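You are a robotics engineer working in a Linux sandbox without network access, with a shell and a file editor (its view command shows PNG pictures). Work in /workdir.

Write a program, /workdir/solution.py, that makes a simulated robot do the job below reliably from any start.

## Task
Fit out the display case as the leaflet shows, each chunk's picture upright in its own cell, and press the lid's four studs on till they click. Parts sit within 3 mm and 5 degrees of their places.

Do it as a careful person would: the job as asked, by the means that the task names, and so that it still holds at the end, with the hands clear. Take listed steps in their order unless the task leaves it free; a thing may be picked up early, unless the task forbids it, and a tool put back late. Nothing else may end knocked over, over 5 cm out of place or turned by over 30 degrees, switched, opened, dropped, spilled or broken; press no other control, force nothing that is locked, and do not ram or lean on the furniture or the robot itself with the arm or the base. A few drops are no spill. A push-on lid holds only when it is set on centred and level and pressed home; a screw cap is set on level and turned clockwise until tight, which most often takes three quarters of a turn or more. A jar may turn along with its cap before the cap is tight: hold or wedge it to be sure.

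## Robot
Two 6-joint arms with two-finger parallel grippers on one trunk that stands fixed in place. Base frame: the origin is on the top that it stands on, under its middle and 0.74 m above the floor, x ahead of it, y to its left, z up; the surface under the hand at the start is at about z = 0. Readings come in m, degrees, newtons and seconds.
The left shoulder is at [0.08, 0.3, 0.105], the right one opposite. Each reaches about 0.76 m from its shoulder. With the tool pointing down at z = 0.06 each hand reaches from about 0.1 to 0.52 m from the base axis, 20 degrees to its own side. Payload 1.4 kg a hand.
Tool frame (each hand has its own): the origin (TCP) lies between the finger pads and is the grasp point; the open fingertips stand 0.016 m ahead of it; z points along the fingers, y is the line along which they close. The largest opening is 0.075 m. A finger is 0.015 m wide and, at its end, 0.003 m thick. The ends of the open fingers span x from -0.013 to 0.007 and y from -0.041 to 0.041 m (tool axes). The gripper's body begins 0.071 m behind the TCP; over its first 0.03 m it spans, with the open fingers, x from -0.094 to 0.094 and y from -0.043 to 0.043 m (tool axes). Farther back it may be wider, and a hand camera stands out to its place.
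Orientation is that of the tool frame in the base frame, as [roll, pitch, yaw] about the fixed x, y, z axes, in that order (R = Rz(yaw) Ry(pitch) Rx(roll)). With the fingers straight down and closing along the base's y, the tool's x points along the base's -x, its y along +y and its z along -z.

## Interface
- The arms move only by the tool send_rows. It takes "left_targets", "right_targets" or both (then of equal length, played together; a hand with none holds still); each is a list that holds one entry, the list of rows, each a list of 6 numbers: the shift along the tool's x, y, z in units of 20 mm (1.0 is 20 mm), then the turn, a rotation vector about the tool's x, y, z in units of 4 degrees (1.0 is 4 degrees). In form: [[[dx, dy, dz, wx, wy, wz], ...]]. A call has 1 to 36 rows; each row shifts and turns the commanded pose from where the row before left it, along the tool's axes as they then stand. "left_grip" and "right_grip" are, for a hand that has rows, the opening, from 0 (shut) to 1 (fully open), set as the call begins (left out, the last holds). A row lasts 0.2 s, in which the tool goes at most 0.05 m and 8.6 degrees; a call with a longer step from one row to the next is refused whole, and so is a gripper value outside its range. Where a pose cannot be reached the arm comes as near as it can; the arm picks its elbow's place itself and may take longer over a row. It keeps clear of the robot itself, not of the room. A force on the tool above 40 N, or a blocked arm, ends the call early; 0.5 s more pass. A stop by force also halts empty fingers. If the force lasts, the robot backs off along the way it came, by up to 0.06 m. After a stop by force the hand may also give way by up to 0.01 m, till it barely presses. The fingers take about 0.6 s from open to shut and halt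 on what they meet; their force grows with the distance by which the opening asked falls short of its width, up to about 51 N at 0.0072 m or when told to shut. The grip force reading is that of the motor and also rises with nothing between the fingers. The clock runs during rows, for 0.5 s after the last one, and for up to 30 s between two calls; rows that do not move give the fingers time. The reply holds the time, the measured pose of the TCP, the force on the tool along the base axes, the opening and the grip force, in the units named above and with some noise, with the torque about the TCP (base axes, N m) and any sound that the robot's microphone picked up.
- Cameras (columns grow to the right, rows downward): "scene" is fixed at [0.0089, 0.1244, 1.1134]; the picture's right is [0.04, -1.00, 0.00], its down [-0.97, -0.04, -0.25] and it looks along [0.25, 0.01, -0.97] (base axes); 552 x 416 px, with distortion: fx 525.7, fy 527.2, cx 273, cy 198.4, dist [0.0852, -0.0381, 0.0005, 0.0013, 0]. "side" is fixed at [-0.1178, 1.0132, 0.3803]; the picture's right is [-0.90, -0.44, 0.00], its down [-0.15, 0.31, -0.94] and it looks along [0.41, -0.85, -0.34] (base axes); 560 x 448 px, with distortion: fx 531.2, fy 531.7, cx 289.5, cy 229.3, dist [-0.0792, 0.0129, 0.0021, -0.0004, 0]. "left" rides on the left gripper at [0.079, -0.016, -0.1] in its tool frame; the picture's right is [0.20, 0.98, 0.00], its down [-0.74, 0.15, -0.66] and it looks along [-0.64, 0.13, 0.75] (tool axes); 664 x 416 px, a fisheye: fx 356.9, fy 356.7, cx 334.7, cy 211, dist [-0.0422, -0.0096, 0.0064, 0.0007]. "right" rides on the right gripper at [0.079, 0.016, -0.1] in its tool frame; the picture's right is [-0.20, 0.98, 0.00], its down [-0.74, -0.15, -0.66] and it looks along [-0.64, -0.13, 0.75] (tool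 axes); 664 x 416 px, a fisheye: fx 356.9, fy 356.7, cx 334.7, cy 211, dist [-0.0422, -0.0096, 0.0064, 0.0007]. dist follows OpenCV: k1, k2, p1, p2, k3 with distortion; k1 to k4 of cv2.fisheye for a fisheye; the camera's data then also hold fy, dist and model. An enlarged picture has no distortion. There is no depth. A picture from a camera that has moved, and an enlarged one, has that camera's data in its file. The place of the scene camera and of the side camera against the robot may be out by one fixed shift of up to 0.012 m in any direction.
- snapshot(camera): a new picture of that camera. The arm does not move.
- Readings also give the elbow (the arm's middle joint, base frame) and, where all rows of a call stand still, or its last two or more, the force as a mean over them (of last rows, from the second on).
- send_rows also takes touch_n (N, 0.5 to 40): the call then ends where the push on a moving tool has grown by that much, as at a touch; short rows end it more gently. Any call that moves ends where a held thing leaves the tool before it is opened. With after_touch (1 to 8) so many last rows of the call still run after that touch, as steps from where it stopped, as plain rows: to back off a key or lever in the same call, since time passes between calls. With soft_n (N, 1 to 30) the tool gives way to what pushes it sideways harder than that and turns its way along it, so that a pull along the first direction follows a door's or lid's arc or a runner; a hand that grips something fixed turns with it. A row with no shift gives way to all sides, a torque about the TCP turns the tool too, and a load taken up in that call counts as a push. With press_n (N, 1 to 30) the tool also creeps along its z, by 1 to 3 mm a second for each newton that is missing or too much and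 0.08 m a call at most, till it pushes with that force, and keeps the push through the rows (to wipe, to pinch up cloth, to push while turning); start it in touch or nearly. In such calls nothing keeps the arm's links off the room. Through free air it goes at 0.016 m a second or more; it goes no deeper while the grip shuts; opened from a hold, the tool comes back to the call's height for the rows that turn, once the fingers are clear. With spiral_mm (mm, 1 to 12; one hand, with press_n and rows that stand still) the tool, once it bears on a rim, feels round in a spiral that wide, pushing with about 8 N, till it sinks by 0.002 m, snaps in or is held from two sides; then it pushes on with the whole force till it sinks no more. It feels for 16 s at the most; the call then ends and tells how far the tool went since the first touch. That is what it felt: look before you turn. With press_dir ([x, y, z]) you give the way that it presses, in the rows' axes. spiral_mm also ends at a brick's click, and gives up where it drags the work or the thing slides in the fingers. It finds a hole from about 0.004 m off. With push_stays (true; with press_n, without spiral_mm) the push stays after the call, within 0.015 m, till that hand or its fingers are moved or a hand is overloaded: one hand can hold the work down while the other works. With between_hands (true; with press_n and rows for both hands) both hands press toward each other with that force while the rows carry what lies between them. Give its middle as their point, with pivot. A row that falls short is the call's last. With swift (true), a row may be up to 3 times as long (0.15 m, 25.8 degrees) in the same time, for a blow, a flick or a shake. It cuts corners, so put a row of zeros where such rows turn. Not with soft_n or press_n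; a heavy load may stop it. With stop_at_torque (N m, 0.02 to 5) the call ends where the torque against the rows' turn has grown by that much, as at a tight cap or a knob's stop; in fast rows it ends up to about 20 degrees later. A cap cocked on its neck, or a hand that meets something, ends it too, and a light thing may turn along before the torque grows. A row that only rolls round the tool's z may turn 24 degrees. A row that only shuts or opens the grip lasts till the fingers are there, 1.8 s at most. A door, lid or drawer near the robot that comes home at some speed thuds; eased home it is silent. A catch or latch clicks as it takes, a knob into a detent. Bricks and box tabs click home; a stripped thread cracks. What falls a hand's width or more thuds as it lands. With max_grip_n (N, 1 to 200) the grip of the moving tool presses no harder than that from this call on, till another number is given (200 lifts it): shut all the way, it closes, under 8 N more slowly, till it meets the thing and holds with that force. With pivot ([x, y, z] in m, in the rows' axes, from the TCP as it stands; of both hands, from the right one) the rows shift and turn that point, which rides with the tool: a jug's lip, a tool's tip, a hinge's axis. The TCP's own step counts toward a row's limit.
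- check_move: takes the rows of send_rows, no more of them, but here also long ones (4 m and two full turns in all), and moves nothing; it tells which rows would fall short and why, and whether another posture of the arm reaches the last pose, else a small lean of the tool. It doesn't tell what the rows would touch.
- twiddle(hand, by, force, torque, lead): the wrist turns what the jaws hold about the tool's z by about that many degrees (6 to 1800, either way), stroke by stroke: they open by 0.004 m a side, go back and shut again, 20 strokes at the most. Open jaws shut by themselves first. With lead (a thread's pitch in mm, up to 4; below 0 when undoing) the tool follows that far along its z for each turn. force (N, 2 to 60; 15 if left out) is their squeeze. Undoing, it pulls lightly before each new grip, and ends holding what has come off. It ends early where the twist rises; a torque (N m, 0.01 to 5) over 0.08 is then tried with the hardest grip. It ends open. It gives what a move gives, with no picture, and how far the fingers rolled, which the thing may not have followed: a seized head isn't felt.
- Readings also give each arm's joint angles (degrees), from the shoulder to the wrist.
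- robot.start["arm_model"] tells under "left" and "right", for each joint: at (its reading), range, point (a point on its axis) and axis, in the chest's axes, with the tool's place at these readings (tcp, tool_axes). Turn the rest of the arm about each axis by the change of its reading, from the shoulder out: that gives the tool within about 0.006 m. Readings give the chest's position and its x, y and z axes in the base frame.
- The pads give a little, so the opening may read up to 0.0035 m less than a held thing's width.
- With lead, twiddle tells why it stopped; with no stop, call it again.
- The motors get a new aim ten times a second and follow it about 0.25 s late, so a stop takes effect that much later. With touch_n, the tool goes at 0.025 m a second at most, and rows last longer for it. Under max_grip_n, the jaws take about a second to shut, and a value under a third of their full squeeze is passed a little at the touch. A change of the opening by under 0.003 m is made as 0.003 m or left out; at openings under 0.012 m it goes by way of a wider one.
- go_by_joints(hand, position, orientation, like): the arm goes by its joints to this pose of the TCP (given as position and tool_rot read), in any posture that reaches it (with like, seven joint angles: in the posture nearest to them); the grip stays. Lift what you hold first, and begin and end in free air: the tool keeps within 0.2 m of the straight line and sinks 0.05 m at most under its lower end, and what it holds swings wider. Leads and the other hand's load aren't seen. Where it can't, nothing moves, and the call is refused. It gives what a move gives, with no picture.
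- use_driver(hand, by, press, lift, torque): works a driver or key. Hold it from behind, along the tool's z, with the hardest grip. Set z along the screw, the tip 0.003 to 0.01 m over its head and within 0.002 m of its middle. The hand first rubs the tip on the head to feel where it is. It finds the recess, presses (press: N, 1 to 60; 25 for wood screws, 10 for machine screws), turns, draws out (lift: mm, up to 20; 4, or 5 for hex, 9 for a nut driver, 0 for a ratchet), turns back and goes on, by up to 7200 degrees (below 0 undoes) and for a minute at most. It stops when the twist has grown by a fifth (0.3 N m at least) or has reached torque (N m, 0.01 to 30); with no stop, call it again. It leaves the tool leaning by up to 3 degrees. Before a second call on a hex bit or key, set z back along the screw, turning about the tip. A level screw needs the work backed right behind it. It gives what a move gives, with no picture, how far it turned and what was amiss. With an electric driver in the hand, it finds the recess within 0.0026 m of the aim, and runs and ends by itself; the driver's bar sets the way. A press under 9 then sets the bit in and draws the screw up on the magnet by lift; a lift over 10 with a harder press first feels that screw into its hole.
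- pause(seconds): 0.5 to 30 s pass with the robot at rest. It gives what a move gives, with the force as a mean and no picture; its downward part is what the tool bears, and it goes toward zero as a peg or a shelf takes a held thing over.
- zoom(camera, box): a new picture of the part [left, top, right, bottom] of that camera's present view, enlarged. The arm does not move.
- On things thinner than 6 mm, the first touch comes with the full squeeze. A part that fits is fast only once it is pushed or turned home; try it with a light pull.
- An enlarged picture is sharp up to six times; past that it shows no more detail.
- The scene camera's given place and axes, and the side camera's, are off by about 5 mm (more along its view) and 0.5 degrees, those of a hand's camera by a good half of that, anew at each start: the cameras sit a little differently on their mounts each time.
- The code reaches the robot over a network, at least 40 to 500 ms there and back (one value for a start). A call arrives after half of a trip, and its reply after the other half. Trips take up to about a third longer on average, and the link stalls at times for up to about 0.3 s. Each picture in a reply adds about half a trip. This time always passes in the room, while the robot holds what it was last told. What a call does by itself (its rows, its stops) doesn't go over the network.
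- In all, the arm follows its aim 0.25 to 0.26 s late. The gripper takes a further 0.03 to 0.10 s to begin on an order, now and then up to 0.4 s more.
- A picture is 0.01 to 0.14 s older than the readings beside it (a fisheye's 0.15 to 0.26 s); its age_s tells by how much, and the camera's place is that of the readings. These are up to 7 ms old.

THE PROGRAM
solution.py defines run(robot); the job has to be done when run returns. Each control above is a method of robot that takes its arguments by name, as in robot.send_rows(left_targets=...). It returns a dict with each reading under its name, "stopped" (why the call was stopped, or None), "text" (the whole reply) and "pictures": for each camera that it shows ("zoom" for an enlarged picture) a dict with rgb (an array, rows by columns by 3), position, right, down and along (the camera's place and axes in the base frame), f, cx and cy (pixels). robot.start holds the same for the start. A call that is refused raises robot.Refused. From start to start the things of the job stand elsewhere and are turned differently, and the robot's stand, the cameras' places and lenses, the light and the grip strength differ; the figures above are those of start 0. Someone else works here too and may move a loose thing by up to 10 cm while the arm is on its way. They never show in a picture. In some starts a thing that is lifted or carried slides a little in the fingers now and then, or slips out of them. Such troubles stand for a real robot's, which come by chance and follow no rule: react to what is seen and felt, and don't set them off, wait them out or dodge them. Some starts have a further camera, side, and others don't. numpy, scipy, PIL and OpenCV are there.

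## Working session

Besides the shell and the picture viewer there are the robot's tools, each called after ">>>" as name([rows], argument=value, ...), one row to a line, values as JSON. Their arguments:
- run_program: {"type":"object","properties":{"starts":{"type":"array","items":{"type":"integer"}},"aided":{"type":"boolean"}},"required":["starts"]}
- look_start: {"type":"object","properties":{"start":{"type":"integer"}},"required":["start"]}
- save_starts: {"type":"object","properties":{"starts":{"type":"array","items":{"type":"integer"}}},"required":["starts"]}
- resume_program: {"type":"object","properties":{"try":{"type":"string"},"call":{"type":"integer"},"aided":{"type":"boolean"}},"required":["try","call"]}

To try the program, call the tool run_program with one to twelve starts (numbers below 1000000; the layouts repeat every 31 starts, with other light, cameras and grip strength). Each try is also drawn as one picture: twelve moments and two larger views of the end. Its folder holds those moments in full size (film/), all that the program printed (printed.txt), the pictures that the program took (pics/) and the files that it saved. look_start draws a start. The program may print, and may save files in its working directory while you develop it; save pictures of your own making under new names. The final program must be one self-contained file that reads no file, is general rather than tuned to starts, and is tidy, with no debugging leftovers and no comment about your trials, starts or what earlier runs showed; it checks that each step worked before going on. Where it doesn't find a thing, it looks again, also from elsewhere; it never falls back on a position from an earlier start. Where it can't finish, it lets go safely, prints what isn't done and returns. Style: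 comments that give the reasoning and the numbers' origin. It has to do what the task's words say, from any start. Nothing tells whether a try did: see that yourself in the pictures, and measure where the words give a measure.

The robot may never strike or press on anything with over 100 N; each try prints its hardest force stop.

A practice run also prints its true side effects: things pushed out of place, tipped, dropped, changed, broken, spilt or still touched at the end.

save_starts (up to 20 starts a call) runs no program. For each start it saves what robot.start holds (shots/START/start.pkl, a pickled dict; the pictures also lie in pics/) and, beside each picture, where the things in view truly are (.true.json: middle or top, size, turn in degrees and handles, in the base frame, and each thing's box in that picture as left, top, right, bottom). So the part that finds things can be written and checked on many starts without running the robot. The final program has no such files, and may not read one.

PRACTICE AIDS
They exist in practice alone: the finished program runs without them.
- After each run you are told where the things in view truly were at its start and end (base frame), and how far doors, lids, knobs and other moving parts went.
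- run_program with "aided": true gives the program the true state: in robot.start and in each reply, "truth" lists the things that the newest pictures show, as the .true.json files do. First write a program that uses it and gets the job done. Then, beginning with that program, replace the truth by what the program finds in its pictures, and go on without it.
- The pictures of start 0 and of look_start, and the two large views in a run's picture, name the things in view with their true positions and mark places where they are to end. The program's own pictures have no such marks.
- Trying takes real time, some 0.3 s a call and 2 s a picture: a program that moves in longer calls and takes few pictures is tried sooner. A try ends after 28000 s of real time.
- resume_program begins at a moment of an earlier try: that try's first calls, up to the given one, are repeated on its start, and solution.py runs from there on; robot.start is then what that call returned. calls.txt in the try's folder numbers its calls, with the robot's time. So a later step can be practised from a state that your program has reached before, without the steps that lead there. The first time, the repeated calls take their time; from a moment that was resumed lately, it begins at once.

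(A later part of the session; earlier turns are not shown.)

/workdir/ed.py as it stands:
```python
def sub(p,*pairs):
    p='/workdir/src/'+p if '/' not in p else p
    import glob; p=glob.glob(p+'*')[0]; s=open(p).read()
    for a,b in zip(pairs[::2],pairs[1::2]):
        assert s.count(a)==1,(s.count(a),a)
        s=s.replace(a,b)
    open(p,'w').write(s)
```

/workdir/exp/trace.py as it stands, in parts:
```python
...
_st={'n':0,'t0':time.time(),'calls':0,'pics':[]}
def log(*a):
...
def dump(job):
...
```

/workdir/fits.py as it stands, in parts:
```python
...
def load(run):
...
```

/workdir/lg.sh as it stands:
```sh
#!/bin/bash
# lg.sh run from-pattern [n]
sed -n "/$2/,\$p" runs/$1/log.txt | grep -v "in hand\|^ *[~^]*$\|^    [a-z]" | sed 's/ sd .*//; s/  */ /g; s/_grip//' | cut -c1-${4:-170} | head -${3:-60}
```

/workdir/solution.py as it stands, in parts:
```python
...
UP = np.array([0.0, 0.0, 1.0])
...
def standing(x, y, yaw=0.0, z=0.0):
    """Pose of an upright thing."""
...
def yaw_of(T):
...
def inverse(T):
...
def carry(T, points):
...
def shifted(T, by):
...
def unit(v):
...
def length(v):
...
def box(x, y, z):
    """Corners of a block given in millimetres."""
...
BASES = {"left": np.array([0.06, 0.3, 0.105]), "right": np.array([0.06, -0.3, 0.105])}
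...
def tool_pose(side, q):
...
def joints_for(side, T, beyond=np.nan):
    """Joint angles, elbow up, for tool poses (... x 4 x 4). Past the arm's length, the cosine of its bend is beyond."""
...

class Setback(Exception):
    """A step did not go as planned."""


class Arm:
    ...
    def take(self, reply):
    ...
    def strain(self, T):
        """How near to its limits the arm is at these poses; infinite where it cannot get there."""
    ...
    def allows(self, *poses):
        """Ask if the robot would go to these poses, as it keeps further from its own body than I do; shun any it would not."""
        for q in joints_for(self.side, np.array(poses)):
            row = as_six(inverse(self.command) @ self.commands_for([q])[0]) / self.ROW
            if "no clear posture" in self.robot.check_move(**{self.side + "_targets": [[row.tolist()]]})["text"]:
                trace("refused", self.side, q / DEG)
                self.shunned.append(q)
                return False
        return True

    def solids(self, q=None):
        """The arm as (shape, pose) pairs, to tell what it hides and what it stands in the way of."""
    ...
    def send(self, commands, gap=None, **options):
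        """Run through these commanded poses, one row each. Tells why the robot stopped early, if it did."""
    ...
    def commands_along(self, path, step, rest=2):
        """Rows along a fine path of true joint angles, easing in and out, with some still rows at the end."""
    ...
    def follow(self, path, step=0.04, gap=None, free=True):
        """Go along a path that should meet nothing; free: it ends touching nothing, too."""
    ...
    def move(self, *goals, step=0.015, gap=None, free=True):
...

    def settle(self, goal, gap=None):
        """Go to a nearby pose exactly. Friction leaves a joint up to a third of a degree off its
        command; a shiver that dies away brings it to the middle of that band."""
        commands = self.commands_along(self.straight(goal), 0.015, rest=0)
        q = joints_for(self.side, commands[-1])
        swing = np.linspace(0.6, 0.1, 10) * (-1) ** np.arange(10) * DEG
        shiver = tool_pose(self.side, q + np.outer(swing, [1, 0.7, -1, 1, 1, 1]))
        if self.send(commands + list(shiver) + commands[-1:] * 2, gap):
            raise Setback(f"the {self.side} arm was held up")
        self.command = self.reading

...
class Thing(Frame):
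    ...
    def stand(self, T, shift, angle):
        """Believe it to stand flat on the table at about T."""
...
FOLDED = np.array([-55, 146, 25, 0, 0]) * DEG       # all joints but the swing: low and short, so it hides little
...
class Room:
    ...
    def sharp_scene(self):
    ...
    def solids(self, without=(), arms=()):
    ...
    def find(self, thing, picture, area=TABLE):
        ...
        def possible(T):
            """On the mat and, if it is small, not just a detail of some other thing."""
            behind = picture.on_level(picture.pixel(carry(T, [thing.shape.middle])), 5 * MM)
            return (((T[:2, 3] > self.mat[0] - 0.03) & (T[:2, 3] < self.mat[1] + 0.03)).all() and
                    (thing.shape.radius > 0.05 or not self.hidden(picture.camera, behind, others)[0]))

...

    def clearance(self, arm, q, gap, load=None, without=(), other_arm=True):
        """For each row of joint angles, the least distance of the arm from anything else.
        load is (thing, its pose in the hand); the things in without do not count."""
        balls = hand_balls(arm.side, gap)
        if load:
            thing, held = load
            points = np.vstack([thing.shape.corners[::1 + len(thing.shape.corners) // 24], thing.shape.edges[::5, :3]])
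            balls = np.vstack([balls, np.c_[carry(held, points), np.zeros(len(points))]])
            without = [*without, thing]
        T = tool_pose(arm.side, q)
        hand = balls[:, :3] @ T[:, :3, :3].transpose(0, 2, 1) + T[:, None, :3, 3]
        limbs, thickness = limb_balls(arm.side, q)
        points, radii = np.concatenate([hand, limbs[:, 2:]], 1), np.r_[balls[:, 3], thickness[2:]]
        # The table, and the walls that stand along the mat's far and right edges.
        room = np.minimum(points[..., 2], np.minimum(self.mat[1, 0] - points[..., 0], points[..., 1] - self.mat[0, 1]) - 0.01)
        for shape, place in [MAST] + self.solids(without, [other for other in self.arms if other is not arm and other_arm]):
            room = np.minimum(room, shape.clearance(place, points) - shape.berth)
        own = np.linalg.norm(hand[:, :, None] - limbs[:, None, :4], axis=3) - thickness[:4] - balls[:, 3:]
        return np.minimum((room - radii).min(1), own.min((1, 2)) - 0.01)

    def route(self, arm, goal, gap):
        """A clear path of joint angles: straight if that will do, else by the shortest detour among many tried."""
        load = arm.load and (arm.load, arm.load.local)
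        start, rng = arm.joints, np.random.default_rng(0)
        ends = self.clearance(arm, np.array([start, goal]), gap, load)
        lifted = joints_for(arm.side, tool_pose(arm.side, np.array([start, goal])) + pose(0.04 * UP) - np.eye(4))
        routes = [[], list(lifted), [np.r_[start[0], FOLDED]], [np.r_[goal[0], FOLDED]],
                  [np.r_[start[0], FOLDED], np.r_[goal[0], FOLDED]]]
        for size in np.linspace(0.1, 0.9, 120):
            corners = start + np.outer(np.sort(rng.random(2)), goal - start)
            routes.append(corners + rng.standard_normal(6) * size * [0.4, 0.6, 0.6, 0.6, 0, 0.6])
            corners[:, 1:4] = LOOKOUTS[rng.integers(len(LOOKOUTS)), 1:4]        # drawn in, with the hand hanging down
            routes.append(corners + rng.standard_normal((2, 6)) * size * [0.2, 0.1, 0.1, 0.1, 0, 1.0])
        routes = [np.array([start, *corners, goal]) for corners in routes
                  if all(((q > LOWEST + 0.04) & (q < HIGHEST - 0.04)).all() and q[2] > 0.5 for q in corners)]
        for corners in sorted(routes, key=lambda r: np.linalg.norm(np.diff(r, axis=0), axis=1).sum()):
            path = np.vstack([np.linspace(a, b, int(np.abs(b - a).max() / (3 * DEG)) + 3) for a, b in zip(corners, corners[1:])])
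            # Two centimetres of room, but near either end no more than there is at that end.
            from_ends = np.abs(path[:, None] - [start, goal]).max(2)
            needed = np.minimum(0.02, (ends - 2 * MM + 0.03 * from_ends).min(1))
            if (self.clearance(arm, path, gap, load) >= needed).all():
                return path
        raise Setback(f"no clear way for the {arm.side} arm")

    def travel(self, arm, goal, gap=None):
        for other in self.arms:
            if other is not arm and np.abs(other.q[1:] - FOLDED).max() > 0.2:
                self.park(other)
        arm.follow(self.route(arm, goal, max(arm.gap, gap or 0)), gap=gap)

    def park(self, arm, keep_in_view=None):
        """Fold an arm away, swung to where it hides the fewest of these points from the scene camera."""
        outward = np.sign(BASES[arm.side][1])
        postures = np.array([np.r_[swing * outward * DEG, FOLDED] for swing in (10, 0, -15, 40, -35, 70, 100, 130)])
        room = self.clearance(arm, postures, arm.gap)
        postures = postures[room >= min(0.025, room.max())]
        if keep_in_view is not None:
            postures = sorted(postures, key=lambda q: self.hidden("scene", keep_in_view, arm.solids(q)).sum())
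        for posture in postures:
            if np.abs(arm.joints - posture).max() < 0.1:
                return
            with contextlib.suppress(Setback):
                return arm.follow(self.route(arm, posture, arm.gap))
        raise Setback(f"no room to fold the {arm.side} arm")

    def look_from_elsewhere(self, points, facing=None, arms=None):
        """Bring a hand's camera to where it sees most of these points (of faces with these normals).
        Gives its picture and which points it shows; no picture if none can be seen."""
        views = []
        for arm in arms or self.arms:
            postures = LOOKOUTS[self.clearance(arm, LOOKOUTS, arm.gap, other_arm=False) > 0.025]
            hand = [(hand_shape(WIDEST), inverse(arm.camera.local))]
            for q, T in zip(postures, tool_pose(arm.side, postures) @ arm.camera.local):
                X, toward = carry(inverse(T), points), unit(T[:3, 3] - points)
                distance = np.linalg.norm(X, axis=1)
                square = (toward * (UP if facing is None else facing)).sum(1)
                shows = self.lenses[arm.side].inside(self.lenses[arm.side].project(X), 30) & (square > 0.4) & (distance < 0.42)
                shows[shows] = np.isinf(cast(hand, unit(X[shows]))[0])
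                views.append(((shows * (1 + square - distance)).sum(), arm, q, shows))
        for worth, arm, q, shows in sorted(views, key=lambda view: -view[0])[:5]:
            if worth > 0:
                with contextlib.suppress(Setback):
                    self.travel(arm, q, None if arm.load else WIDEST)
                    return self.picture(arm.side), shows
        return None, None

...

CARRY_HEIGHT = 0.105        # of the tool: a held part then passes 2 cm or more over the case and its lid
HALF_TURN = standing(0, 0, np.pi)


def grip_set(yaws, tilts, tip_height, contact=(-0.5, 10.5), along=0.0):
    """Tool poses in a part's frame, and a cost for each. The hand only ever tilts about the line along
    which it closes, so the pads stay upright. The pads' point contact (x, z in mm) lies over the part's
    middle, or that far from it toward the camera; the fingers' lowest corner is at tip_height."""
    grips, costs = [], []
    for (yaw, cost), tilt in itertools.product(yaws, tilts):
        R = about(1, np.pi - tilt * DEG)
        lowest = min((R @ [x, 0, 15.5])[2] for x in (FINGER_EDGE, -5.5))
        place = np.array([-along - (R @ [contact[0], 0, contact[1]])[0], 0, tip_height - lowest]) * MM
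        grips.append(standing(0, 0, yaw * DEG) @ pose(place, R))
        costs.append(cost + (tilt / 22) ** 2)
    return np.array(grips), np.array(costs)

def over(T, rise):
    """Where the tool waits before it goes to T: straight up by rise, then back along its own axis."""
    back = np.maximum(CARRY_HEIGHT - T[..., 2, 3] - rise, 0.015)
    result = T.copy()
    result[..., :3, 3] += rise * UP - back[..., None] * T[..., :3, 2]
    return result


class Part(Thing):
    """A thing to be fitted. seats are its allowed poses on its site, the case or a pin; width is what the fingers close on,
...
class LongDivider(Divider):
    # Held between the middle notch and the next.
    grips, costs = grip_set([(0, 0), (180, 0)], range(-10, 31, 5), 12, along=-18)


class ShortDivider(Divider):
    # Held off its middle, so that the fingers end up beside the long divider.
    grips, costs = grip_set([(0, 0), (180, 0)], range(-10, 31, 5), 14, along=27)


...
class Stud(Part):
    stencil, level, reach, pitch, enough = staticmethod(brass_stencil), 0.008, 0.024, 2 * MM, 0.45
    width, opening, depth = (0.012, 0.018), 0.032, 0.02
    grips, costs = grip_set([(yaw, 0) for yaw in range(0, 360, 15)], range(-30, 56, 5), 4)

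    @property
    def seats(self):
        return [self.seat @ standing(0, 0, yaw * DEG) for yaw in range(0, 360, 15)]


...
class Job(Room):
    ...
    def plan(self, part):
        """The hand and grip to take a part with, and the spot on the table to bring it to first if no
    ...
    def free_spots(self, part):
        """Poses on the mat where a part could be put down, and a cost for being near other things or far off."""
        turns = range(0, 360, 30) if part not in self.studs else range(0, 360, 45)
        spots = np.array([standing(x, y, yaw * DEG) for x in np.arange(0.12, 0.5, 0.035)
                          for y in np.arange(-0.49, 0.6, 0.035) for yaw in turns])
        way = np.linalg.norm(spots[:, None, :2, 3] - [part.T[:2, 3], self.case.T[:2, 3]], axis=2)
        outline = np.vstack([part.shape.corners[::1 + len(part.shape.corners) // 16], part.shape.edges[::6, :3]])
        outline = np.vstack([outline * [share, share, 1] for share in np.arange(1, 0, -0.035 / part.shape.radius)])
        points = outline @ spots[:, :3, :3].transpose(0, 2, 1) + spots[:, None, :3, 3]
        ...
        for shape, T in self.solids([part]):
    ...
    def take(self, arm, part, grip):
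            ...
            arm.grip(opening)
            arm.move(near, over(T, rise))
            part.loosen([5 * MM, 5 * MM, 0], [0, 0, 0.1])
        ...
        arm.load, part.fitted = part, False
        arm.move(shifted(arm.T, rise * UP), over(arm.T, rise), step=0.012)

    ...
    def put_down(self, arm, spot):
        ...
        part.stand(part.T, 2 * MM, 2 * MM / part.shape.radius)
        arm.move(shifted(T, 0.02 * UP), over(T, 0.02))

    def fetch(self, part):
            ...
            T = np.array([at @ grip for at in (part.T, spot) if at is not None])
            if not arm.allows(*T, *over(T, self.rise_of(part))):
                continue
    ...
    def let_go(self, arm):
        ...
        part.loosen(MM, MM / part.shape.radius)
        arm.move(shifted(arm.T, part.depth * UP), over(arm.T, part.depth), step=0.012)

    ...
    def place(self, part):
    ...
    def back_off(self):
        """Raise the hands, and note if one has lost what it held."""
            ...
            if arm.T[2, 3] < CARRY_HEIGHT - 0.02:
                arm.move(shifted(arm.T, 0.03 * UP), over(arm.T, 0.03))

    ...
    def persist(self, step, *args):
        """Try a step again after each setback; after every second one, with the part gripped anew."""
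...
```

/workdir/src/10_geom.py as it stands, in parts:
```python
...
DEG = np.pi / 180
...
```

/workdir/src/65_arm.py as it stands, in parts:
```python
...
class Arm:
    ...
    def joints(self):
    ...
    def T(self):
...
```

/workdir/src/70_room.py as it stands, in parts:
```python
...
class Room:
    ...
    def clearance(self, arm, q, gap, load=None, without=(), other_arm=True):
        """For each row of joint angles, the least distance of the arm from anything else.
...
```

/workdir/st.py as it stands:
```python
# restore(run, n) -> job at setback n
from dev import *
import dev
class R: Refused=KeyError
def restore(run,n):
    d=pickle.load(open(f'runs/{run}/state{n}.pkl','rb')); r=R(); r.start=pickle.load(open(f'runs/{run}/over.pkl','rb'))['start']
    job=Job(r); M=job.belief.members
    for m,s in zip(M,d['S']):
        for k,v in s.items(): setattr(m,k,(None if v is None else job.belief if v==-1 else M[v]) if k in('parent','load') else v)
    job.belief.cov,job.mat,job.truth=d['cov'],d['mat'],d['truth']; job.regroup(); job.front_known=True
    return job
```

```bash
cd /workdir && grep -l "left the tool" runs/*/log.txt; for r in $(grep -l "left the tool" runs/*/log.txt); do echo $r; grep -B3 -m1 "left the tool" $r | grep send | cut -c1-230; done; grep -B4 "Error" runs/022_start2/log.txt | head -3; grep "SETBACK\|plan\|gap 0.000" runs/022_start2/log.txt | cut -c1-110 | tail -8; python - <<E
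import cv2,numpy as np,glob
ims=[cv2.imread(sorted(glob.glob(f'runs/{r}/film/*'))[-1]) for r in ('020_start6','022_start17','022_start2')]
print(ims[0].shape)
cv2.imwrite('v/a.png',np.hstack([cv2.resize(i,(600,450)) for i in ims]))
E
sed -n 50,150p src/45_find.py
```

```text
runs/018_start1/log.txt
runs/020_start6/log.txt
runs/022_start17/log.txt
runs/018_start1/log.txt
 137  54   send l 4 {} [362.9 425.4  18.2] F [-0.41, -0.12, -0.08] gap 0.0324 
 139  55   send l 5 {'left_grip': 0.0} [362.7 425.6  18.2] F [-0.55, -0.2, 0.12] gap 0.0149 
 142  56   send l 11 {} [363.3 425.7  90.4] F [0.4, -0.5, -0.1] gap 0.0 stopped in row 8 (left hand): the held thing left the tool; the commanded pose is now the measured one stopped in row 8 (left hand): the held thing left the t
runs/020_start6/log.txt
 480  96   send l 5 {} [237.  153.9  68.4] F [-0.57, -0.1, -1.15] gap 0.0051 
 484  97   send l 7 {} [238.6 151.4 113. ] F [-0.12, 0.7, -0.4] gap 0.0051 
 497  98   send l 36 {} [264.6 444.9 136.7] F [0.1, 0.9, 1.3] gap 0.0 stopped in row 18 (left hand): the held thing left the tool; the commanded pose is now the measured one stopped in row 18 (left hand): the held thing left the t
runs/022_start17/log.txt
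 830 234   send l 5 {'left_grip': 0.0} [164.3 100.1  29.7] F [-0.47, 0.97, 1.01] gap 0.0053 
 833 235   send l 10 {} [165.   98.7 104.6] F [-0.08, -0.43, -0.73] gap 0.0053 
 835 236   send l 13 {} [175.   36.6 118.9] F [-0.6, 1.6, -0.8] gap 0.0 stopped in row 5 (left hand): the held thing left the tool; the commanded pose is now the measured one heard: thud stopped in row 5 (left hand): the held thin
    return sweep(picture, self.stencil, self.level, self.reach, self.pitch, self.yaws, area)
  File "solution.py", line 733, in sweep
    for test, region, weight in stencil(x, y):
 260  28 plan long divider at [0.35 0.14 0.  ] cost 3.17 direct 4.60 left tilt 5 [ 0.15 -0.07]
 262  28 plan long divider at [0.35 0.14 0.  ] cost 3.24 direct 4.60 left tilt 0 [0.23 0.  ]
 298  43 plan long divider at [0.22 0.   0.  ] cost 0.01 direct 0.01 right tilt 0 None
 298  43 plan long divider at [0.22 0.   0.  ] cost 0.15 direct 0.15 right tilt 5 None
 299  43 plan long divider at [0.22 0.   0.  ] cost 1.61 direct 1.61 right tilt 20 None
 301  43 plan long divider at [0.22 0.   0.  ] cost 2.73 direct 2.73 right tilt 5 None
 303  43 plan long divider at [0.22 0.   0.  ] cost 3.44 direct 3.44 right tilt 5 None
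 306  43 plan long divider at [0.22 0.   0.  ] cost 3.45 direct 3.84 left tilt 0 [ 0.19 -0.03]
(400, 640, 3)
    return np.clip((tints[..., 0] - 0.08) / 0.15, 0, 1) * np.clip((-0.1 - tints[..., 1]) / 0.12, 0, 1)


def brass_like(tints):
    return np.clip((-0.38 - tints[..., 1]) / 0.25, 0, 1) * (np.abs(tints[..., 0] - 0.15) < 0.35)


def pale(tints):
    return np.clip((tints[..., 2] - 4.5) / 0.3, 0, 1) * np.clip((tints[..., 0] + 0.18) / 0.06, 0, 1)


def within(x, y, half_x, half_y):
    return (np.abs(x) < half_x) & (np.abs(y) < half_y)


def between(r, inner, outer):
    return (r >= inner) & (r < outer)


# A stencil lists what a thing looks like from above: (a test of the tint, a region in mm, its weight).

def case_stencil(x, y):
    rim = within(x, y, 146, 72) & ~within(x, y, 133, 59)
    return [(wood_like, rim, 0.5), (not_mat, rim, 0.6), (pale, rim, -0.5), (pale, within(x, y, 125, 50), 0.3),
            (not_mat, within(x, y, 165, 90) & ~within(x, y, 150, 76), -0.5)]


def rack_stencil(x, y):
    tops = within(x, y, 137, 3.5) | (within(x, (y + 16) % 32 - 16, 63, 3.5) & between(y, -112, 0))
    around = within(x, y + 48, 165, 90) & ~within(x, y, 142, 10) & ~within(x, y + 48, 70, 66)
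    return [(wood_like, tops, 0.7), (wood_like, within(x, y + 48, 52, 58), 0.3), (wood_like, around, -0.7)]


def leaflet_stencil(x, y):
    beside = within(x, np.abs(y) - 230, 10, 14)
    return [(pale, within(x - 8, y, 6, 208), 1.0), (pale, within(x + 12, y, 10, 215), -1.0), (pale, beside, -0.7),
            (mat_like, within(x + 12, y, 10, 215), 0.3), (mat_like, within(x - 45, y, 35, 120), -1.0)]


def brass_stencil(x, y):
    r = np.hypot(x, y)
    around = between(r, 16, 22)
    return [(brass_like, r < 9, 0.6), (not_mat, r < 7, 0.4), (brass_like, around, -0.5), (not_mat, around, -0.4)]


def chunk_stencil(x, y):
    r = np.hypot(x, y)
    return [(not_mat, r < 15, 1.0), (mat_like, r < 6, -0.3), (not_mat, between(r, 22, 27), -0.8)]


def sweep(picture, stencil, z, half, pitch, yaws=(0.0,), area=TABLE):
    """Slide and turn a stencil (reaching half metres each way) over the view from above.
    Gives the poses where it fits at all, the best first."""
    points, tints, shows = from_above(picture, z, pitch, area)
    flat = level_grid(int(half / pitch), pitch / MM, 0).transpose(1, 0, 2)
    layers, best, best_yaw = {}, np.full(shows.shape, -9.0, np.float32), np.zeros(shows.shape)
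    for yaw in yaws:
        x, y, _ = np.moveaxis(flat @ about(2, yaw), -1, 0)
        score = 0
        for test, region, weight in stencil(x, y):
            if test not in layers:
                layers[test] = (test(tints) * shows).astype(np.float32)
            score = score + cv2.filter2D(layers[test], -1, region * weight / region.sum(), borderType=cv2.BORDER_CONSTANT)
        best_yaw[score > best] = yaw
        best = np.maximum(best, score)
    apart_by = np.ones((2 * int(min(half / 2, 0.03) / pitch) + 1,) * 2, np.uint8)
    peaks = (best == cv2.dilate(best, apart_by)) & (best > 0.2)
    return [standing(*points[peaks][k, :2], best_yaw[peaks][k]) for k in np.argsort(-best[peaks])[:80]]


@functools.lru_cache(2)
def chunks_in(picture, *area):
    """For each lump of the right size, the best first: how well which chunk's picture matches, where and at what turn."""
    chunks, found = [Chunk(colour) for colour in CHUNKS], []
    for lump in sweep(picture, chunk_stencil, CHUNK_HEIGHT / 2, 0.027, 3 * MM, area=np.reshape(area, (2, 2)))[:40]:
        matches = [chunk.search(picture, inverse(picture.T) @ lump, 0.013, np.arange(0, 360, 12) * DEG) for chunk in chunks]
        k = np.argmax([score for _, score in matches])
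        T, score = matches[k]
        if score > 0.65:
            found.append((score, chunks[k].colour, picture.project(carry(T, CHUNK_HEIGHT * UP)), yaw_of(picture.T @ T)))
    return sorted(found, key=lambda one: -one[0])


def lid_yaw(picture, knob):
    """The turn about the knob at which the sheet's outline shows the most haze, and how much that is."""
    points, tints, shows = from_above(picture, LID_THICKNESS, 1.5 * MM, knob[:2] + np.array([[-0.19], [0.19]]))
    plain = shows & (likeness(tints, TINTS[MAT] + Lid.HAZE, (0.14, 0.3, 0.7)) > 0.4)
    haze = np.where(plain, tints @ [0.7, 1.0, 0.3], np.nan)
    yaws = np.arange(180) * DEG
    outward = np.cross(LID.edges[:, 3:], UP)

    def along_outline(beyond):
        at = (LID.edges[:, :3] + beyond * outward) @ about(2, -yaws) + knob - points[0, 0]
        return haze[tuple(np.moveaxis(np.rint(at[..., :2] / (1.5 * MM)).astype(int), -1, 0))]

    steps = np.mean([along_outline(-d * MM) - along_outline(d * MM) for d in (4, 6, 8)], 0)
    score = np.nansum(np.clip(steps, -0.06, 0.06), 1) / (np.isfinite(steps).sum(1) + 60) / 0.06
    return yaws[score.argmax()], score.max()


def mat_bounds(picture):
```

View /workdir/v/a.png

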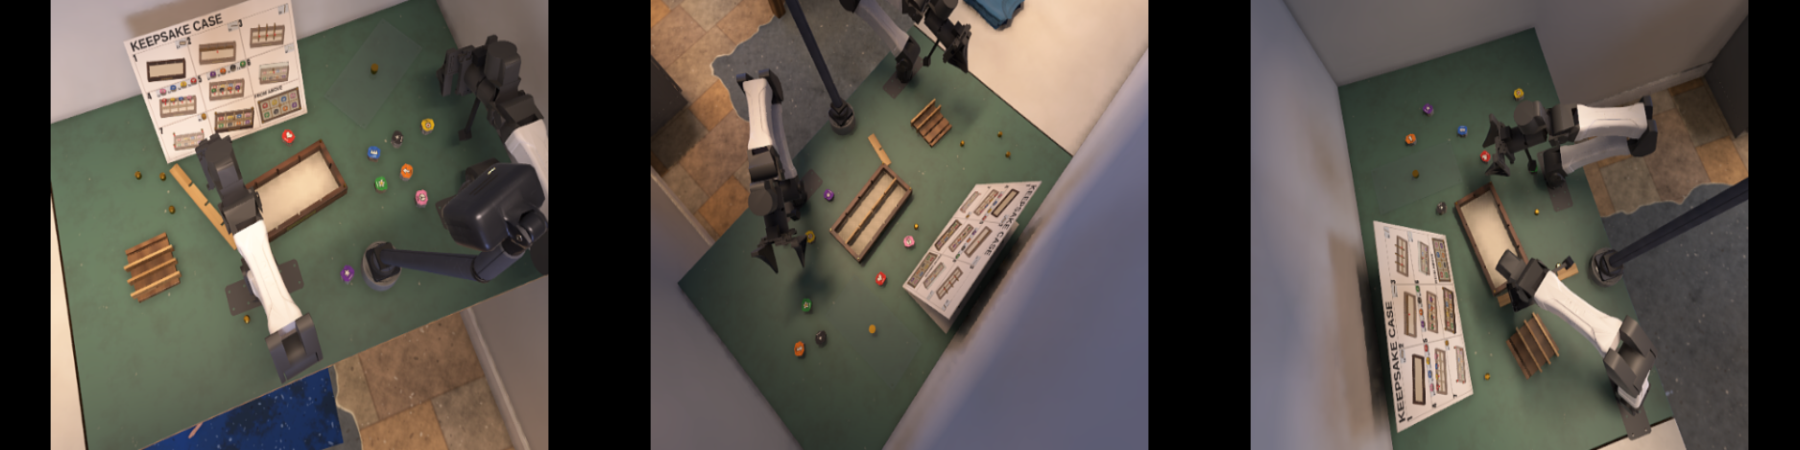

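```bash
cd /workdir && ./lg.sh 022_start2 "0.23 0.  \]" 60 150 | grep -v "refused\|plan" | tail -22; n=$(grep -o "fit#[0-9]*" runs/022_start2/log.txt | tail -1 | cut -c5-); python fits.py 022_start2 $((n-2)) $n H416 C2; cat src/30_shapes.py | sed -n 12,208p
```

```text
 309 45 fit#53 long divider left 1 share 0.46 n 27 d [ 0.81 -13.55 1.46 -0.76 -0.29 2.66]
 309 45 surprise 4.2173254886774725
 309 45 surprise 4.16383697825265
 309 45 surprise 3.9714829797481284
 309 45 surprise 3.630252917797413
 310 46 send l 7 {} [234.2 -9.8 60.2] F [-0.12, 0.16, 0.72] gap 0.0202 
 311 47 fit#54 long divider left 1 share 0.43 n 43 d [10.68 -3.26 3.32 -0.65 -1.21 0.11]
 311 47 fit#55 long divider left 1 share 0.41 n 42 d [25.06 -4.2 8. -1.65 -1.72 0.04]
 311 47 Traceback (most recent call last):
 File "solution.py", line 2153, in run
 File "solution.py", line 2096, in work
 File "solution.py", line 2086, in persist
 File "solution.py", line 2050, in install
 File "solution.py", line 2025, in place
 File "solution.py", line 1848, in fetch
 File "solution.py", line 1790, in take
 File "solution.py", line 1812, in sight_part
 File "solution.py", line 1702, in sight
 File "solution.py", line 1363, in find
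 File "solution.py", line 1188, in guesses
 File "solution.py", line 733, in sweep
TypeError: 'NoneType' object is not callable
def block(x, y, z):
    return np.array(list(itertools.product(x, y, z)), float)


def line(a, b, pitch=3 * MM):
    """Points along an edge, each with the edge's direction (n x 6)."""
    a, b = np.asarray(a, float), np.asarray(b, float)
    n = max(2, round(length(b - a) / pitch))
    return np.c_[a + np.outer((np.arange(n) + 0.5) / n, b - a), np.tile(unit(b - a), (n, 1))]


def loop(corners, pitch=3 * MM):
    return np.vstack([line(a, b, pitch) for a, b in zip(corners, np.roll(corners, -1, 0))])


def rectangle(half_x, half_y, z):
    return np.array([[half_x, half_y, z], [-half_x, half_y, z], [-half_x, -half_y, z], [half_x, -half_y, z]])


class Shape:
    """Convex pieces, each given as (corner points, material), and points along the edges.
    berth is how much further than from other things the arms stay away from it."""

    smear = 0.5         # pixels by which blur and gloss may make it look larger or smaller

    def __init__(self, pieces, edges=(), berth=0.0):
        self.berth = berth
        faces = [np.unique(ConvexHull(points).equations.round(7), axis=0) for points, _ in pieces]
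        most = max(map(len, faces))
        self.faces = np.array([np.vstack([f] + [f[:1]] * (most - len(f))) for f in faces])
        self.materials = np.array([[material] * most for _, material in pieces])
        self.corners = np.vstack([points for points, _ in pieces])
        self.low, self.high = self.corners.min(0), self.corners.max(0)
        self.middle, self.radius = (self.low + self.high) / 2, length(self.high - self.low) / 2
        self.edges = np.vstack(edges) if len(edges) else np.zeros((0, 6))

    def cast(self, T, rays):
        """Distance, material and face normal that rays from the camera meet; T is the shape's pose there."""
        normals = self.faces[..., :3]
        outside = (normals @ inverse(T)[:3, 3] + self.faces[..., 3])[..., None].astype(np.float32)
        slope = normals.astype(np.float32) @ (rays @ T[:3, :3]).T.astype(np.float32)
        at = -outside / np.where(slope == 0, 1e-12, slope)
        entering = np.where(slope < 0, at, -np.inf)
        enter, leave = entering.max(1), np.where(slope >= 0, at, np.inf).min(1)
        enter = np.where((enter < leave) & (enter > 0), enter, np.inf)
        piece, ray = enter.argmin(0), np.arange(len(rays))
        face = entering[piece, :, ray].argmax(1)
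        return enter[piece, ray], self.materials[piece, face], normals[piece, face] @ T[:3, :3].T

    def clearance(self, T, points):
        """A lower bound of each point's distance from the shape at pose T."""
        local = carry(inverse(T), points)
        distance = np.maximum(self.low - local, local - self.high).max(-1)
        near = distance < 0.07
        distance[near] = (self.faces[..., :3] @ local[near].T + self.faces[..., 3:]).max(1).min(0)
        return distance

    def edges_seen_from(self, eye):
        return self.edges

    def outline(self, picture, T, others):
        """Edge points that show in the picture: places, pixel normals, and the step in tint across each."""
        edges = self.edges_seen_from(inverse(T)[:3, 3])
        X, uv, normal = edge_pixels(picture, T, edges)
        keep = picture.inside(uv)
        edges, X, uv, normal = edges[keep], X[keep], uv[keep], normal[keep]
        scene = [(self, T)] + list(others)
        distance = np.linalg.norm(X, axis=1)
        _, materials, faces = map(np.array, zip(*(cast(scene, picture.rays(uv + side * normal)) for side in (-1.5, 1.5))))
        step = tint_step(materials, (materials != MAT) & (faces @ picture.T[2, :3] < 0.3), behind_sheet(others, X))
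        keep = (cast(scene, unit(X))[0] > distance - 1.5 * MM) & (materials != HIDING).all(0) & step.any(1)
        return edges[keep, :3], normal[keep], step[keep]

    def fit(self, picture, guess, cov, others):
        return fit_edges(picture, self, guess, cov, others)


def cast(scene, rays):
    """What rays meet first among (shape, pose) pairs; the mat where they meet nothing."""
    distance, material, normal = np.full(len(rays), np.inf), np.full(len(rays), MAT), np.zeros((len(rays), 3))
    for shape, T in scene:
        middle = carry(T, shape.middle)
        passing = np.flatnonzero(middle @ middle - np.maximum(rays @ middle, 0) ** 2 < shape.radius ** 2)
        if len(passing):
            d, m, n = shape.cast(T, rays[passing])
            nearer = d < distance[passing]
            met = passing[nearer]
            distance[met], material[met], normal[met] = d[nearer], m[nearer], n[nearer]
    return distance, material, normal


def behind_sheet(scene, X):
    hazy = np.zeros(len(X), bool)
    for shape, T in scene:
        if shape is LID:
            hazy = Shape.cast(LID, T, unit(X))[0] < np.linalg.norm(X, axis=1) - MM
    return hazy


def tint_step(materials, upright, hazy):
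    """From the first of two faces to the second. An upright face is darker, and takes on the colour of its neighbour."""
    clear = np.diff(TINTS[materials] - upright[..., None] * [0, 0, 0.3], axis=0)[0]
    clear[upright.any(0), :2] *= 0.55
    clear[:, 2] = np.clip(clear[:, 2], -0.7, 0.7)
    return np.where(hazy[:, None], np.diff(HAZY[materials] * ~upright[..., None], axis=0)[0], clear)


def edge_pixels(picture, T, edges):
    X = carry(T, edges[:, :3])
    uv = picture.project(X)
    along = unit(picture.project(carry(T, edges[:, :3] + 1e-4 * edges[:, 3:6])) - uv)
    return X, uv, np.c_[-along[:, 1], along[:, 0]]


def find_steps(picture, uv, normal, step, reach, strip=2):
    """Along each normal, the places (pixels) where the colour changes, and how well each change
    matches the expected step in tint. Where the step is given as zero, any step in brightness counts."""
    s = np.arange(-reach - 4.0, reach + 5.0)
    along = np.c_[-normal[:, 1], normal[:, 0]]
    track = uv[:, None] + s[:, None] * normal[:, None]
    profile = np.mean([picture.sample(track + k * along[:, None]) for k in range(-strip, strip + 1)], 0)
    slope = np.linalg.norm(profile[:, 2:] - profile[:, :-2], axis=2)
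    before, here, after = slope[:, 2:-4], slope[:, 3:-3], slope[:, 4:-2]
    offset = s[4:-4] + np.clip(0.5 * (after - before) / np.maximum(2 * here - before - after, 1e-3), -0.5, 0.5)
    beside = tint((profile[:, :-2] + profile[:, 1:-1] + profile[:, 2:]) / 3)
    change = np.clip(beside[:, 6:] - beside[:, :-6], [-1, -1, -0.5], [1, 1, 0.5])
    trust = 1 / np.array([0.08, 0.14, 0.45]) ** 2       # shade changes brightness most, red/green least
    size = (step ** 2 * trust).sum(1, keepdims=True)
    match = np.clip((change * (step * trust)[:, None]).sum(2) / np.maximum(size, 1e-9) / 0.7, 0, 1) ** 2
    match = np.where(size > 0, match, np.clip(np.abs(change[..., 2]) / 0.2, 0, 1) ** 2)
    match[~step[:, :2].any(1)] *= 0.5                   # a step in brightness alone may be a shadow's
    strongest = cv2.dilate(here, np.ones((1, 7), np.uint8))
    peak = (here > before) & (here >= after) & (here > 0.5 * strongest) & picture.inside(track[:, 4:-4], 2)
    weight = match * peak
    best = np.argsort(-weight, axis=1)[:, :6]
    return np.take_along_axis(offset, best, 1), np.take_along_axis(weight, best, 1)


class Fit:
    """A shape's pose in a camera's frame, its covariance (own frame), what the picture alone
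    tells (information, and pull away from the guess), and the share of edge points that were found."""

    def __init__(self, T, cov, information=None, pull=None, share=0.0, count=0):
        self.T, self.cov, self.information, self.pull = T, cov, information, pull
        self.share, self.count = share, count


def fit_edges(picture, shape, guess, cov, others=lambda T: (), rounds=4):
    """Move a shape from a guessed pose (with covariance) until its edges lie on the picture's edges.
    others(T) lists the (shape, pose) pairs around it."""
    prior, T, open_cov = np.linalg.inv(cov), guess, cov
    trials = np.random.default_rng(0).standard_normal((3000, 6))
    for stage in range(rounds):
        X, normal, step = shape.outline(picture, T, others(T))
        if len(X) < 8:
            return Fit(guess, cov)
        uv = picture.project(carry(T, X))
        gradient = np.stack([((picture.project(carry(T, X + 1e-5 * e)) - uv) * normal).sum(1) / 1e-5 for e in np.eye(3)], 1)
        J = np.c_[gradient, np.cross(X, gradient)]
        width = np.sqrt(((J @ open_cov) * J).sum(1))
        offset, weight = find_steps(picture, uv, normal, step, int(np.clip(3 * width.max(), 5 if stage > 1 else 9, 70)))
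        floor = np.maximum(0.6, 0.12 * MM * np.linalg.norm(gradient, axis=1))
        base = as_six(inverse(guess) @ T)
        x = np.zeros(6)
        if stage == 0 and np.median(width) > 1.5:
            x = search_edges(J, offset, weight, trials @ np.linalg.cholesky(cov).T, width, prior)
        for blur in (6, 4, 3, 2, 1.5, 1.2, 1, 1)[min(2 * stage, 4):]:
            sigma = (floor * blur)[:, None]
            miss = offset - (J @ x)[:, None]
            p = weight * np.exp(-0.5 * (miss / sigma) ** 2)
            sure = p.sum(1) / (p.sum(1) + 0.12)
            target = (p * offset).sum(1) / (p.sum(1) + 1e-12)
            Jw = J * (sure / sigma[:, 0] ** 2)[:, None] * min(0.5, 30 / len(J))     # neighbours share their errors
            information = Jw.T @ J
            x = np.linalg.solve(information + prior, Jw.T @ target - prior @ base)
        T = T @ nudge(x)
        open_cov = np.linalg.inv(information + prior)
    found = np.minimum((weight * (np.abs(miss) < 2 * sigma)).sum(1) / 0.25, 1)
    return Fit(T, open_cov, information, (information + prior) @ as_six(inverse(guess) @ T),
               found.mean(), found.sum())


def search_edges(J, offset, weight, trials, width, prior):
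    """Coarse to fine, the change of pose among many trials that brings most edge points near a step."""
    some = slice(None, None, max(1, len(J) // 200))
    J, offset, weight, width = J[some], offset[some], weight[some], width[some]
    grid, rows = np.arange(-80, 81), np.arange(len(J))
    best = np.zeros((1, 6))
    for scale in (1.3, 0.45, 0.18, 0.07):
        sigma = np.maximum(1.2, 0.25 * scale * width)[:, None, None]
        table = (weight[..., None] * np.exp(-0.5 * ((offset[..., None] - grid) / sigma) ** 2)).max(1)
        x = np.vstack([best, best[np.arange(len(trials)) % len(best)] + scale * trials])
        score = table[rows, np.clip(np.rint(x @ J.T).astype(int), -80, 80) + 80].mean(1)
        best = x[np.argsort(0.002 * ((x @ prior) * x).sum(1) - score)[:20]]
    return best[0]
```

View /workdir/v/a.png

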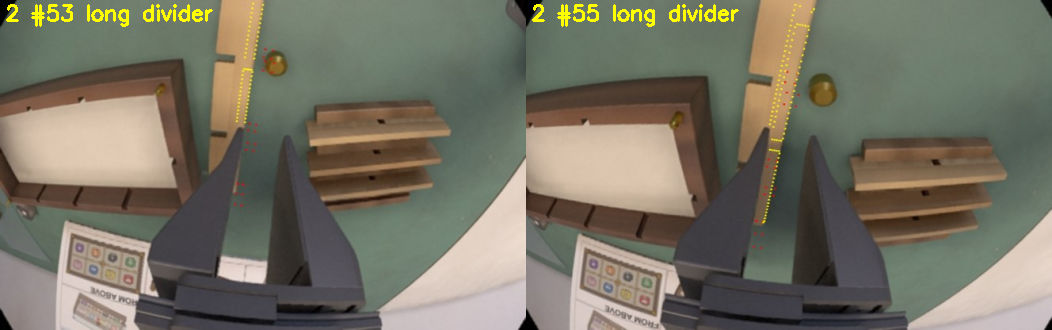

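```bash
cd /workdir && export OMP_NUM_THREADS=1; grep -m2 "plan yellow" runs/022_start6/log.txt; grep -B3 "SETBACK#10" runs/022_start14/log.txt | cut -c1-150; tail -3 runs/022_start14/log.txt | cut -c1-150; grep -B4 "SETBACK#1 \|SETBACK#6\|SETBACK#7" runs/022_start20/log.txt | sed 's/ sd .*//' | cut -c1-260; cat > t1.py <<'E'
from st import *
job=restore('022_start6',1); arm=job.arms[1]; print(arm.joints/DEG, job.arms[0].joints/DEG, arm.T[:3,3], job.clearance(arm,arm.joints[None],arm.gap))
job=restore('022_start14',10); arm=job.arms[0]; print(arm.joints/DEG, job.arms[1].joints/DEG, arm.T[:3,3], job.clearance(arm,arm.joints[None],arm.gap))
E
python t1.py; sed -n 1,99p src/10_geom.py | grep -A3 "^def " | grep -v "^--" | grep "def \|\"\"\""
```

```text
 554 127 plan yellow chunk at [ 0.28 -0.26  0.  ] cost 3.80 direct inf right tilt 0 [0.12 0.  ]
 591 141 plan yellow chunk at [ 0.12 -0.    0.  ] cost 1.04 direct 1.04 left tilt 0 None
2228 720   fit#395 stud 3 left 1 share 0.73 n 49 d [-1.32  0.87  0.78 -0.77 -0.8  -0.2 ] sd [0.45 0.43 1.16 1.43 1.39 5.14]
2228 720 LEFT stud 3 [-0.5  0.8  0.7 -0.4 -0.6 -0. ] max 1.1 TRUE [124.1  34.4   9.5] yaw 89 tilt 0
2228 720 plan stud 4 at [-0.07  0.11  0.  ] cost 0.17 direct 0.17 left tilt 0 None
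2233 720 SETBACK#10 no clear way for the left arm @ install place fetch take travel route
    raise Setback(reason)
<run_path>.Setback: no clear way for the left arm

 243  29 at grasp [-0.12 -0.6  -0.54  0.18 -0.05  0.08]
 245  30   send l 5 {'left_grip': 0.0} [401.7 299.5  32.2] F [-1.32, 0.15, 0.2] gap 0.0053 
 248  31   send l 10 {} [402.7 299.2 102.4] F [0.15, 0.1, -0.96] gap 0.0053 
 249  31 refused left [-70.57  21.54  99.51  58.98  -0.    11.86]
 249  31 SETBACK#1 the long divider cannot be fitted as it is held @ install place bring
--
1070 371 surprise 4.191905210371483
1070 371 surprise 3.7682081848154745
1071 372   fit#246 stud 1 left 1 share 0.94 n 91 d [-0.94  1.31 -2.54  0.51  0.6   2.29]
1071 373   send l 8 {} [377.  399.1  52.4] F [0.5, 0.6, 0.8] gap 0.0323  left hand out of reach, approached as far as the arm can: row 2 (row 2: joint 6 at its end (1 is at the shoulder); short by 0.008 m and 3.0 degrees)
1071 373 SETBACK#6 the left arm was held up @ install place fetch take move follow
--
1259 440   send l 7 {} [618.1 307.6  17.2] F [1.8, 0.38, -0.13] gap 0.0315 
1260 441   send l 4 {} [618.6 309.6  17.6] F [2.77, 1.14, -0.25] gap 0.0315 
1260 441 at grasp [-0.01  0.11  0.94 -0.06 -0.05 -0.01]
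1261 442   send l 5 {'left_grip': 0.0} [619.8 310.1  20.5] F [-0.85, -0.11, -0.18] gap 0.0144 
1261 442 SETBACK#7 out of reach @ install place fetch take move straight
[ 76.8252  14.8683  92.1902  74.6995   5.3674 106.5929] [ 10.0475 -54.8035 145.6085  25.6309   0.026    0.5314] [0.1124 0.0418 0.1021] [-0.0033]
[-12.2548  24.541   79.9805  76.4274   0.849  -34.7102] [-10.0267 -55.3185 145.4044  25.8288  -0.0482   0.3022] [0.3876 0.2004 0.1028] [0.0299]
def turn(vector):
def turn_vector(R):
def pose(place=(0, 0, 0), R=None):
def standing(x, y, yaw=0.0, z=0.0):
    """Pose of an upright thing."""
def yaw_of(T):
def lean_of(T):
def wrap(angle):
def inverse(T):
def carry(T, points):
def shifted(T, by):
def nudge(six):
def as_six(T):
def apart(A, B):
    """Shift and turn, in the outer frame, that take pose A to pose B."""
def advanced(T, six):
def adjoint(T):
    """Takes a small change in T's own frame to the same change in the outer frame."""
def spread(shift, angle):
    """Covariance of a pose from its standard deviations (one or three of each kind)."""
def unit(v):
def length(v):
```

```bash
cd /workdir && python - <<'E'
from ed import sub
sub('65','''        """Ask if the robot would go to these poses, as it keeps further from its own body than I do; shun any it would not."""
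        for q in joints_for(self.side, np.array(poses)):
            row''','''        """Ask if the robot would go to those of these poses that lie near its own body, from which it keeps
        further than I do. Shun any that it would not."""
        for T in poses:
            if min(length(T[:2, 3] - place[:2]) for place in [*BASES.values(), 0 * UP]) > 0.19:
                continue
            q = joints_for(self.side, T)
            row''','''    def settle(self''','''    def withdraw(self, rise):
        """Go straight up and then back along the tool; near the arm's limits, a little inward or outward too."""
        inward = unit((BASES[self.side] - self.T[:3, 3]) * [1, 1, 0])
        aside = np.array([0, 0.015, -0.015, 0.03, -0.03, 0.05])
        goals = np.array([shifted(over(self.T, rise), far * inward) for far in aside])
        self.move(shifted(self.T, rise * UP), goals[np.argmin(self.strain(goals) + 300 * np.abs(aside))], step=0.012)

    def settle(self''','''class Setback(Exception):
    """A step did not go as planned."""

''','''CARRY_HEIGHT = 0.105        # of the tool: a held part then passes 2 cm or more over the case and its lid


class Setback(Exception):
    """A step did not go as planned."""


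def over(T, rise):
    """Where the tool waits before it goes to T: straight up by rise, then back along its own axis."""
    back = np.maximum(CARRY_HEIGHT - T[..., 2, 3] - rise, 0.015)
    result = T.copy()
    result[..., :3, 3] += rise * UP - back[..., None] * T[..., :3, 2]
    return result

''')
sub('80','''CARRY_HEIGHT = 0.105        # of the tool: a held part then passes 2 cm or more over the case and its lid
''','','''def over(T, rise):
    """Where the tool waits before it goes to T: straight up by rise, then back along its own axis."""
    back = np.maximum(CARRY_HEIGHT - T[..., 2, 3] - rise, 0.015)
    result = T.copy()
    result[..., :3, 3] += rise * UP - back[..., None] * T[..., :3, 2]
    return result


''','','range(-10, 31, 5), 12','range(-30, 36, 5), 12','range(-10, 31, 5), 14','range(-30, 36, 5), 14',
'''for yaw in range(0, 360, 15)]
''','''for yaw in range(0, 360, 15)]

    def correct(self, change):
        super().correct(change * [1, 1, 1, 1, 1, 0])        # it is round, so its turn is mine to choose
''')
sub('70','''without=(), other_arm=True):
        """For each row of joint angles, the least distance of the arm from anything else.
        load is (thing, its pose in the hand); the things in without do not count."""
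''','''without=(), beside=None):
        """For each row of joint angles, the least distance of the arm from anything else. load is (thing, its pose
        in the hand); the things in without do not count; beside lists solids to go by instead of the other arm's."""
''','''self.solids(without, [other for other in self.arms if other is not arm and other_arm]):''',
'''self.solids(without) + (self.other(arm).solids() if beside is None else beside):''',
'''    def travel(self, arm, goal, gap=None):
        for other in self.arms:
            if other is not arm and np.abs(other.q[1:] - FOLDED).max() > 0.2:
                self.park(other)
        arm.follow(self.route(arm, goal, max(arm.gap, gap or 0)), gap=gap)

    def park(self, arm, keep_in_view=None):
        """Fold an arm away, swung to where it hides the fewest of these points from the scene camera."""
''','''    def other(self, arm):
        return self.arms[arm is self.arms[0]]

    def make_way(self, arm, goal):
        """Have the other arm folded away, well clear of where this one is to go."""
        other, there = self.other(arm), arm.solids(goal)
        folded = np.abs(other.q[1:] - FOLDED).max() < 0.2
        if not other.load and (not folded or self.clearance(other, other.joints[None], other.gap, beside=there)[0] < 0.03):
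            self.park(other, clear_of=there)

    def travel(self, arm, goal, gap=None):
        self.make_way(arm, goal)
        arm.follow(self.route(arm, goal, max(arm.gap, gap or 0)), gap=gap)

    def park(self, arm, keep_in_view=None, clear_of=()):
        """Fold an arm away, swung to where it hides the fewest of these points from the scene camera."""
''','''        room = self.clearance(arm, postures, arm.gap)
        postures = postures[room >= min(0.025, room.max())]''','''        room = self.clearance(arm, postures, arm.gap, beside=[*self.other(arm).solids(), *clear_of])
        postures = postures[room >= min(0.03, room.max())]''',
'''        raise Setback(f"no clear way for''','''        arm.shunned.append(goal)
        raise Setback(f"no clear way for''',
'(T[:2, 3] > self.mat[0] - 0.03)','(T[:2, 3] > self.mat[0])')
sub('90','''            if not arm.allows(*T''','''            self.make_way(arm, joints_for(arm.side, T[0]))
            if not arm.allows(*T''','''        arm.move(shifted(arm.T, rise * UP), over(arm.T, rise), step=0.012)''','''        arm.withdraw(rise)''',
'''        arm.move(shifted(arm.T, part.depth * UP), over(arm.T, part.depth), step=0.012)''','''        arm.withdraw(part.depth)''',
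'''        arm.move(shifted(T, 0.02 * UP), over(T, 0.02))''','''        arm.withdraw(0.02)''',
'''                arm.move(shifted(arm.T, 0.03 * UP), over(arm.T, 0.03))''','''                with contextlib.suppress(Setback):
                    arm.withdraw(0.03)''','''            arm.move(near, over(T, rise))''','''            arm.withdraw(rise)''','np.arange(0.12, 0.5, 0.035)','np.arange(0.15, 0.5, 0.035)')
E
sed -i 's/other_arm=False/beside=[]/' src/*.py
export OMP_NUM_THREADS=1; cat > t1.py <<'E'
from st import *
job=restore('022_start20',1); a,b=job.arms
print(b.joints/DEG, job.clearance(b,b.joints[None],b.gap,beside=[]),job.clearance(b,b.joints[None],b.gap,beside=a.solids(np.radians([-70.57,21.54,99.51,58.98,0,11.86]))), tool_pose('left',np.radians([-70.57,21.54,99.51,58.98,0,11.86]))[:3,3])
E
python t1.py
cat > exp/e7.py <<'E'
import traceback
def run(robot):
    try:
        job=Job(robot); job.persist(job.survey); job.persist(job.find_front); rng=np.random.default_rng(int(time.time()))
        for part in job.dividers: job.persist(job.install,part)
        for part in job.studs+job.chunks:
            try:
                arm,grip,spot=job.plan(part); job.take(arm,part,grip)
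                T=(spot if spot is not None else standing(*(part.site.T@part.seat)[:2,3],yaw_of(part.T)))@inverse(part.local); T=over(T,0.02)
                if np.isinf(arm.strain(T)): T=shifted(arm.T,0.05*unit((BASES[arm.side]+[.25,0,0]-arm.T[:3,3])*[1,1,0]))
                cs=arm.commands_along(job.route(arm,joints_for(arm.side,T),arm.gap),0.04); k=rng.integers(1,max(2,len(cs)-3))
                arm.send(cs[:k]); p=arm.T[:3,3]; arm.send(cs[k:],arm.gap+0.006); arm.load=None; part.known=False; part.stand(part.T,.1,1.)
                log('DROP',part.name,p)
            except Setback as e:
                log('SETBACK',e); job.back_off()
                for a in job.arms:
                    if a.load: a.grip(.06); a.load.known=False; a.load.stand(a.load.T,.1,1.); a.load=None
        for a in job.arms: job.park(a,carry(job.case.T,box((-150,0,150),(-150,0,150),(0,))))
        m=job.sharp_scene(); d=dict(m.__dict__); d['rgb']=np.clip(m.rgb,0,255).astype('uint8')
        r=robot.snapshot(camera='scene'); _st['truth']=r['truth']; dump(job); pickle.dump(d,open('end.pkl','wb'))
        for t in r['truth']: log('END',t['name'],np.round(t['centre'],3),t['tilt'])
        log('DONE')
    except Exception: log(traceback.format_exc())
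E
cat src/*.py exp/trace.py exp/e7.py > solution.py; python -m pyflakes solution.py 2>/dev/null | head
```

```text
[-129.7334  -54.8819  145.9064   25.3942   -0.0875    0.2421] [0.0338] [-0.0686] [0.1731 0.0069 0.0356]
```

```bash
cd /workdir && python - <<'E'
from ed import sub
sub('90','''            self.make_way(arm, joints_for(arm.side, T[0]))
            if not arm.allows(*T''','''            if not self.may_go(arm, *T''','arm.allows(T, over','self.may_go(arm, T, over')
sub('70','''    def travel(self''','''    def may_go(self, arm, *poses):
        self.make_way(arm, joints_for(arm.side, poses[0]))
        return arm.allows(*poses)

    def travel(self''')
E
cat src/*.py exp/trace.py exp/e7.py > solution.py
```

```text
(no output)
```

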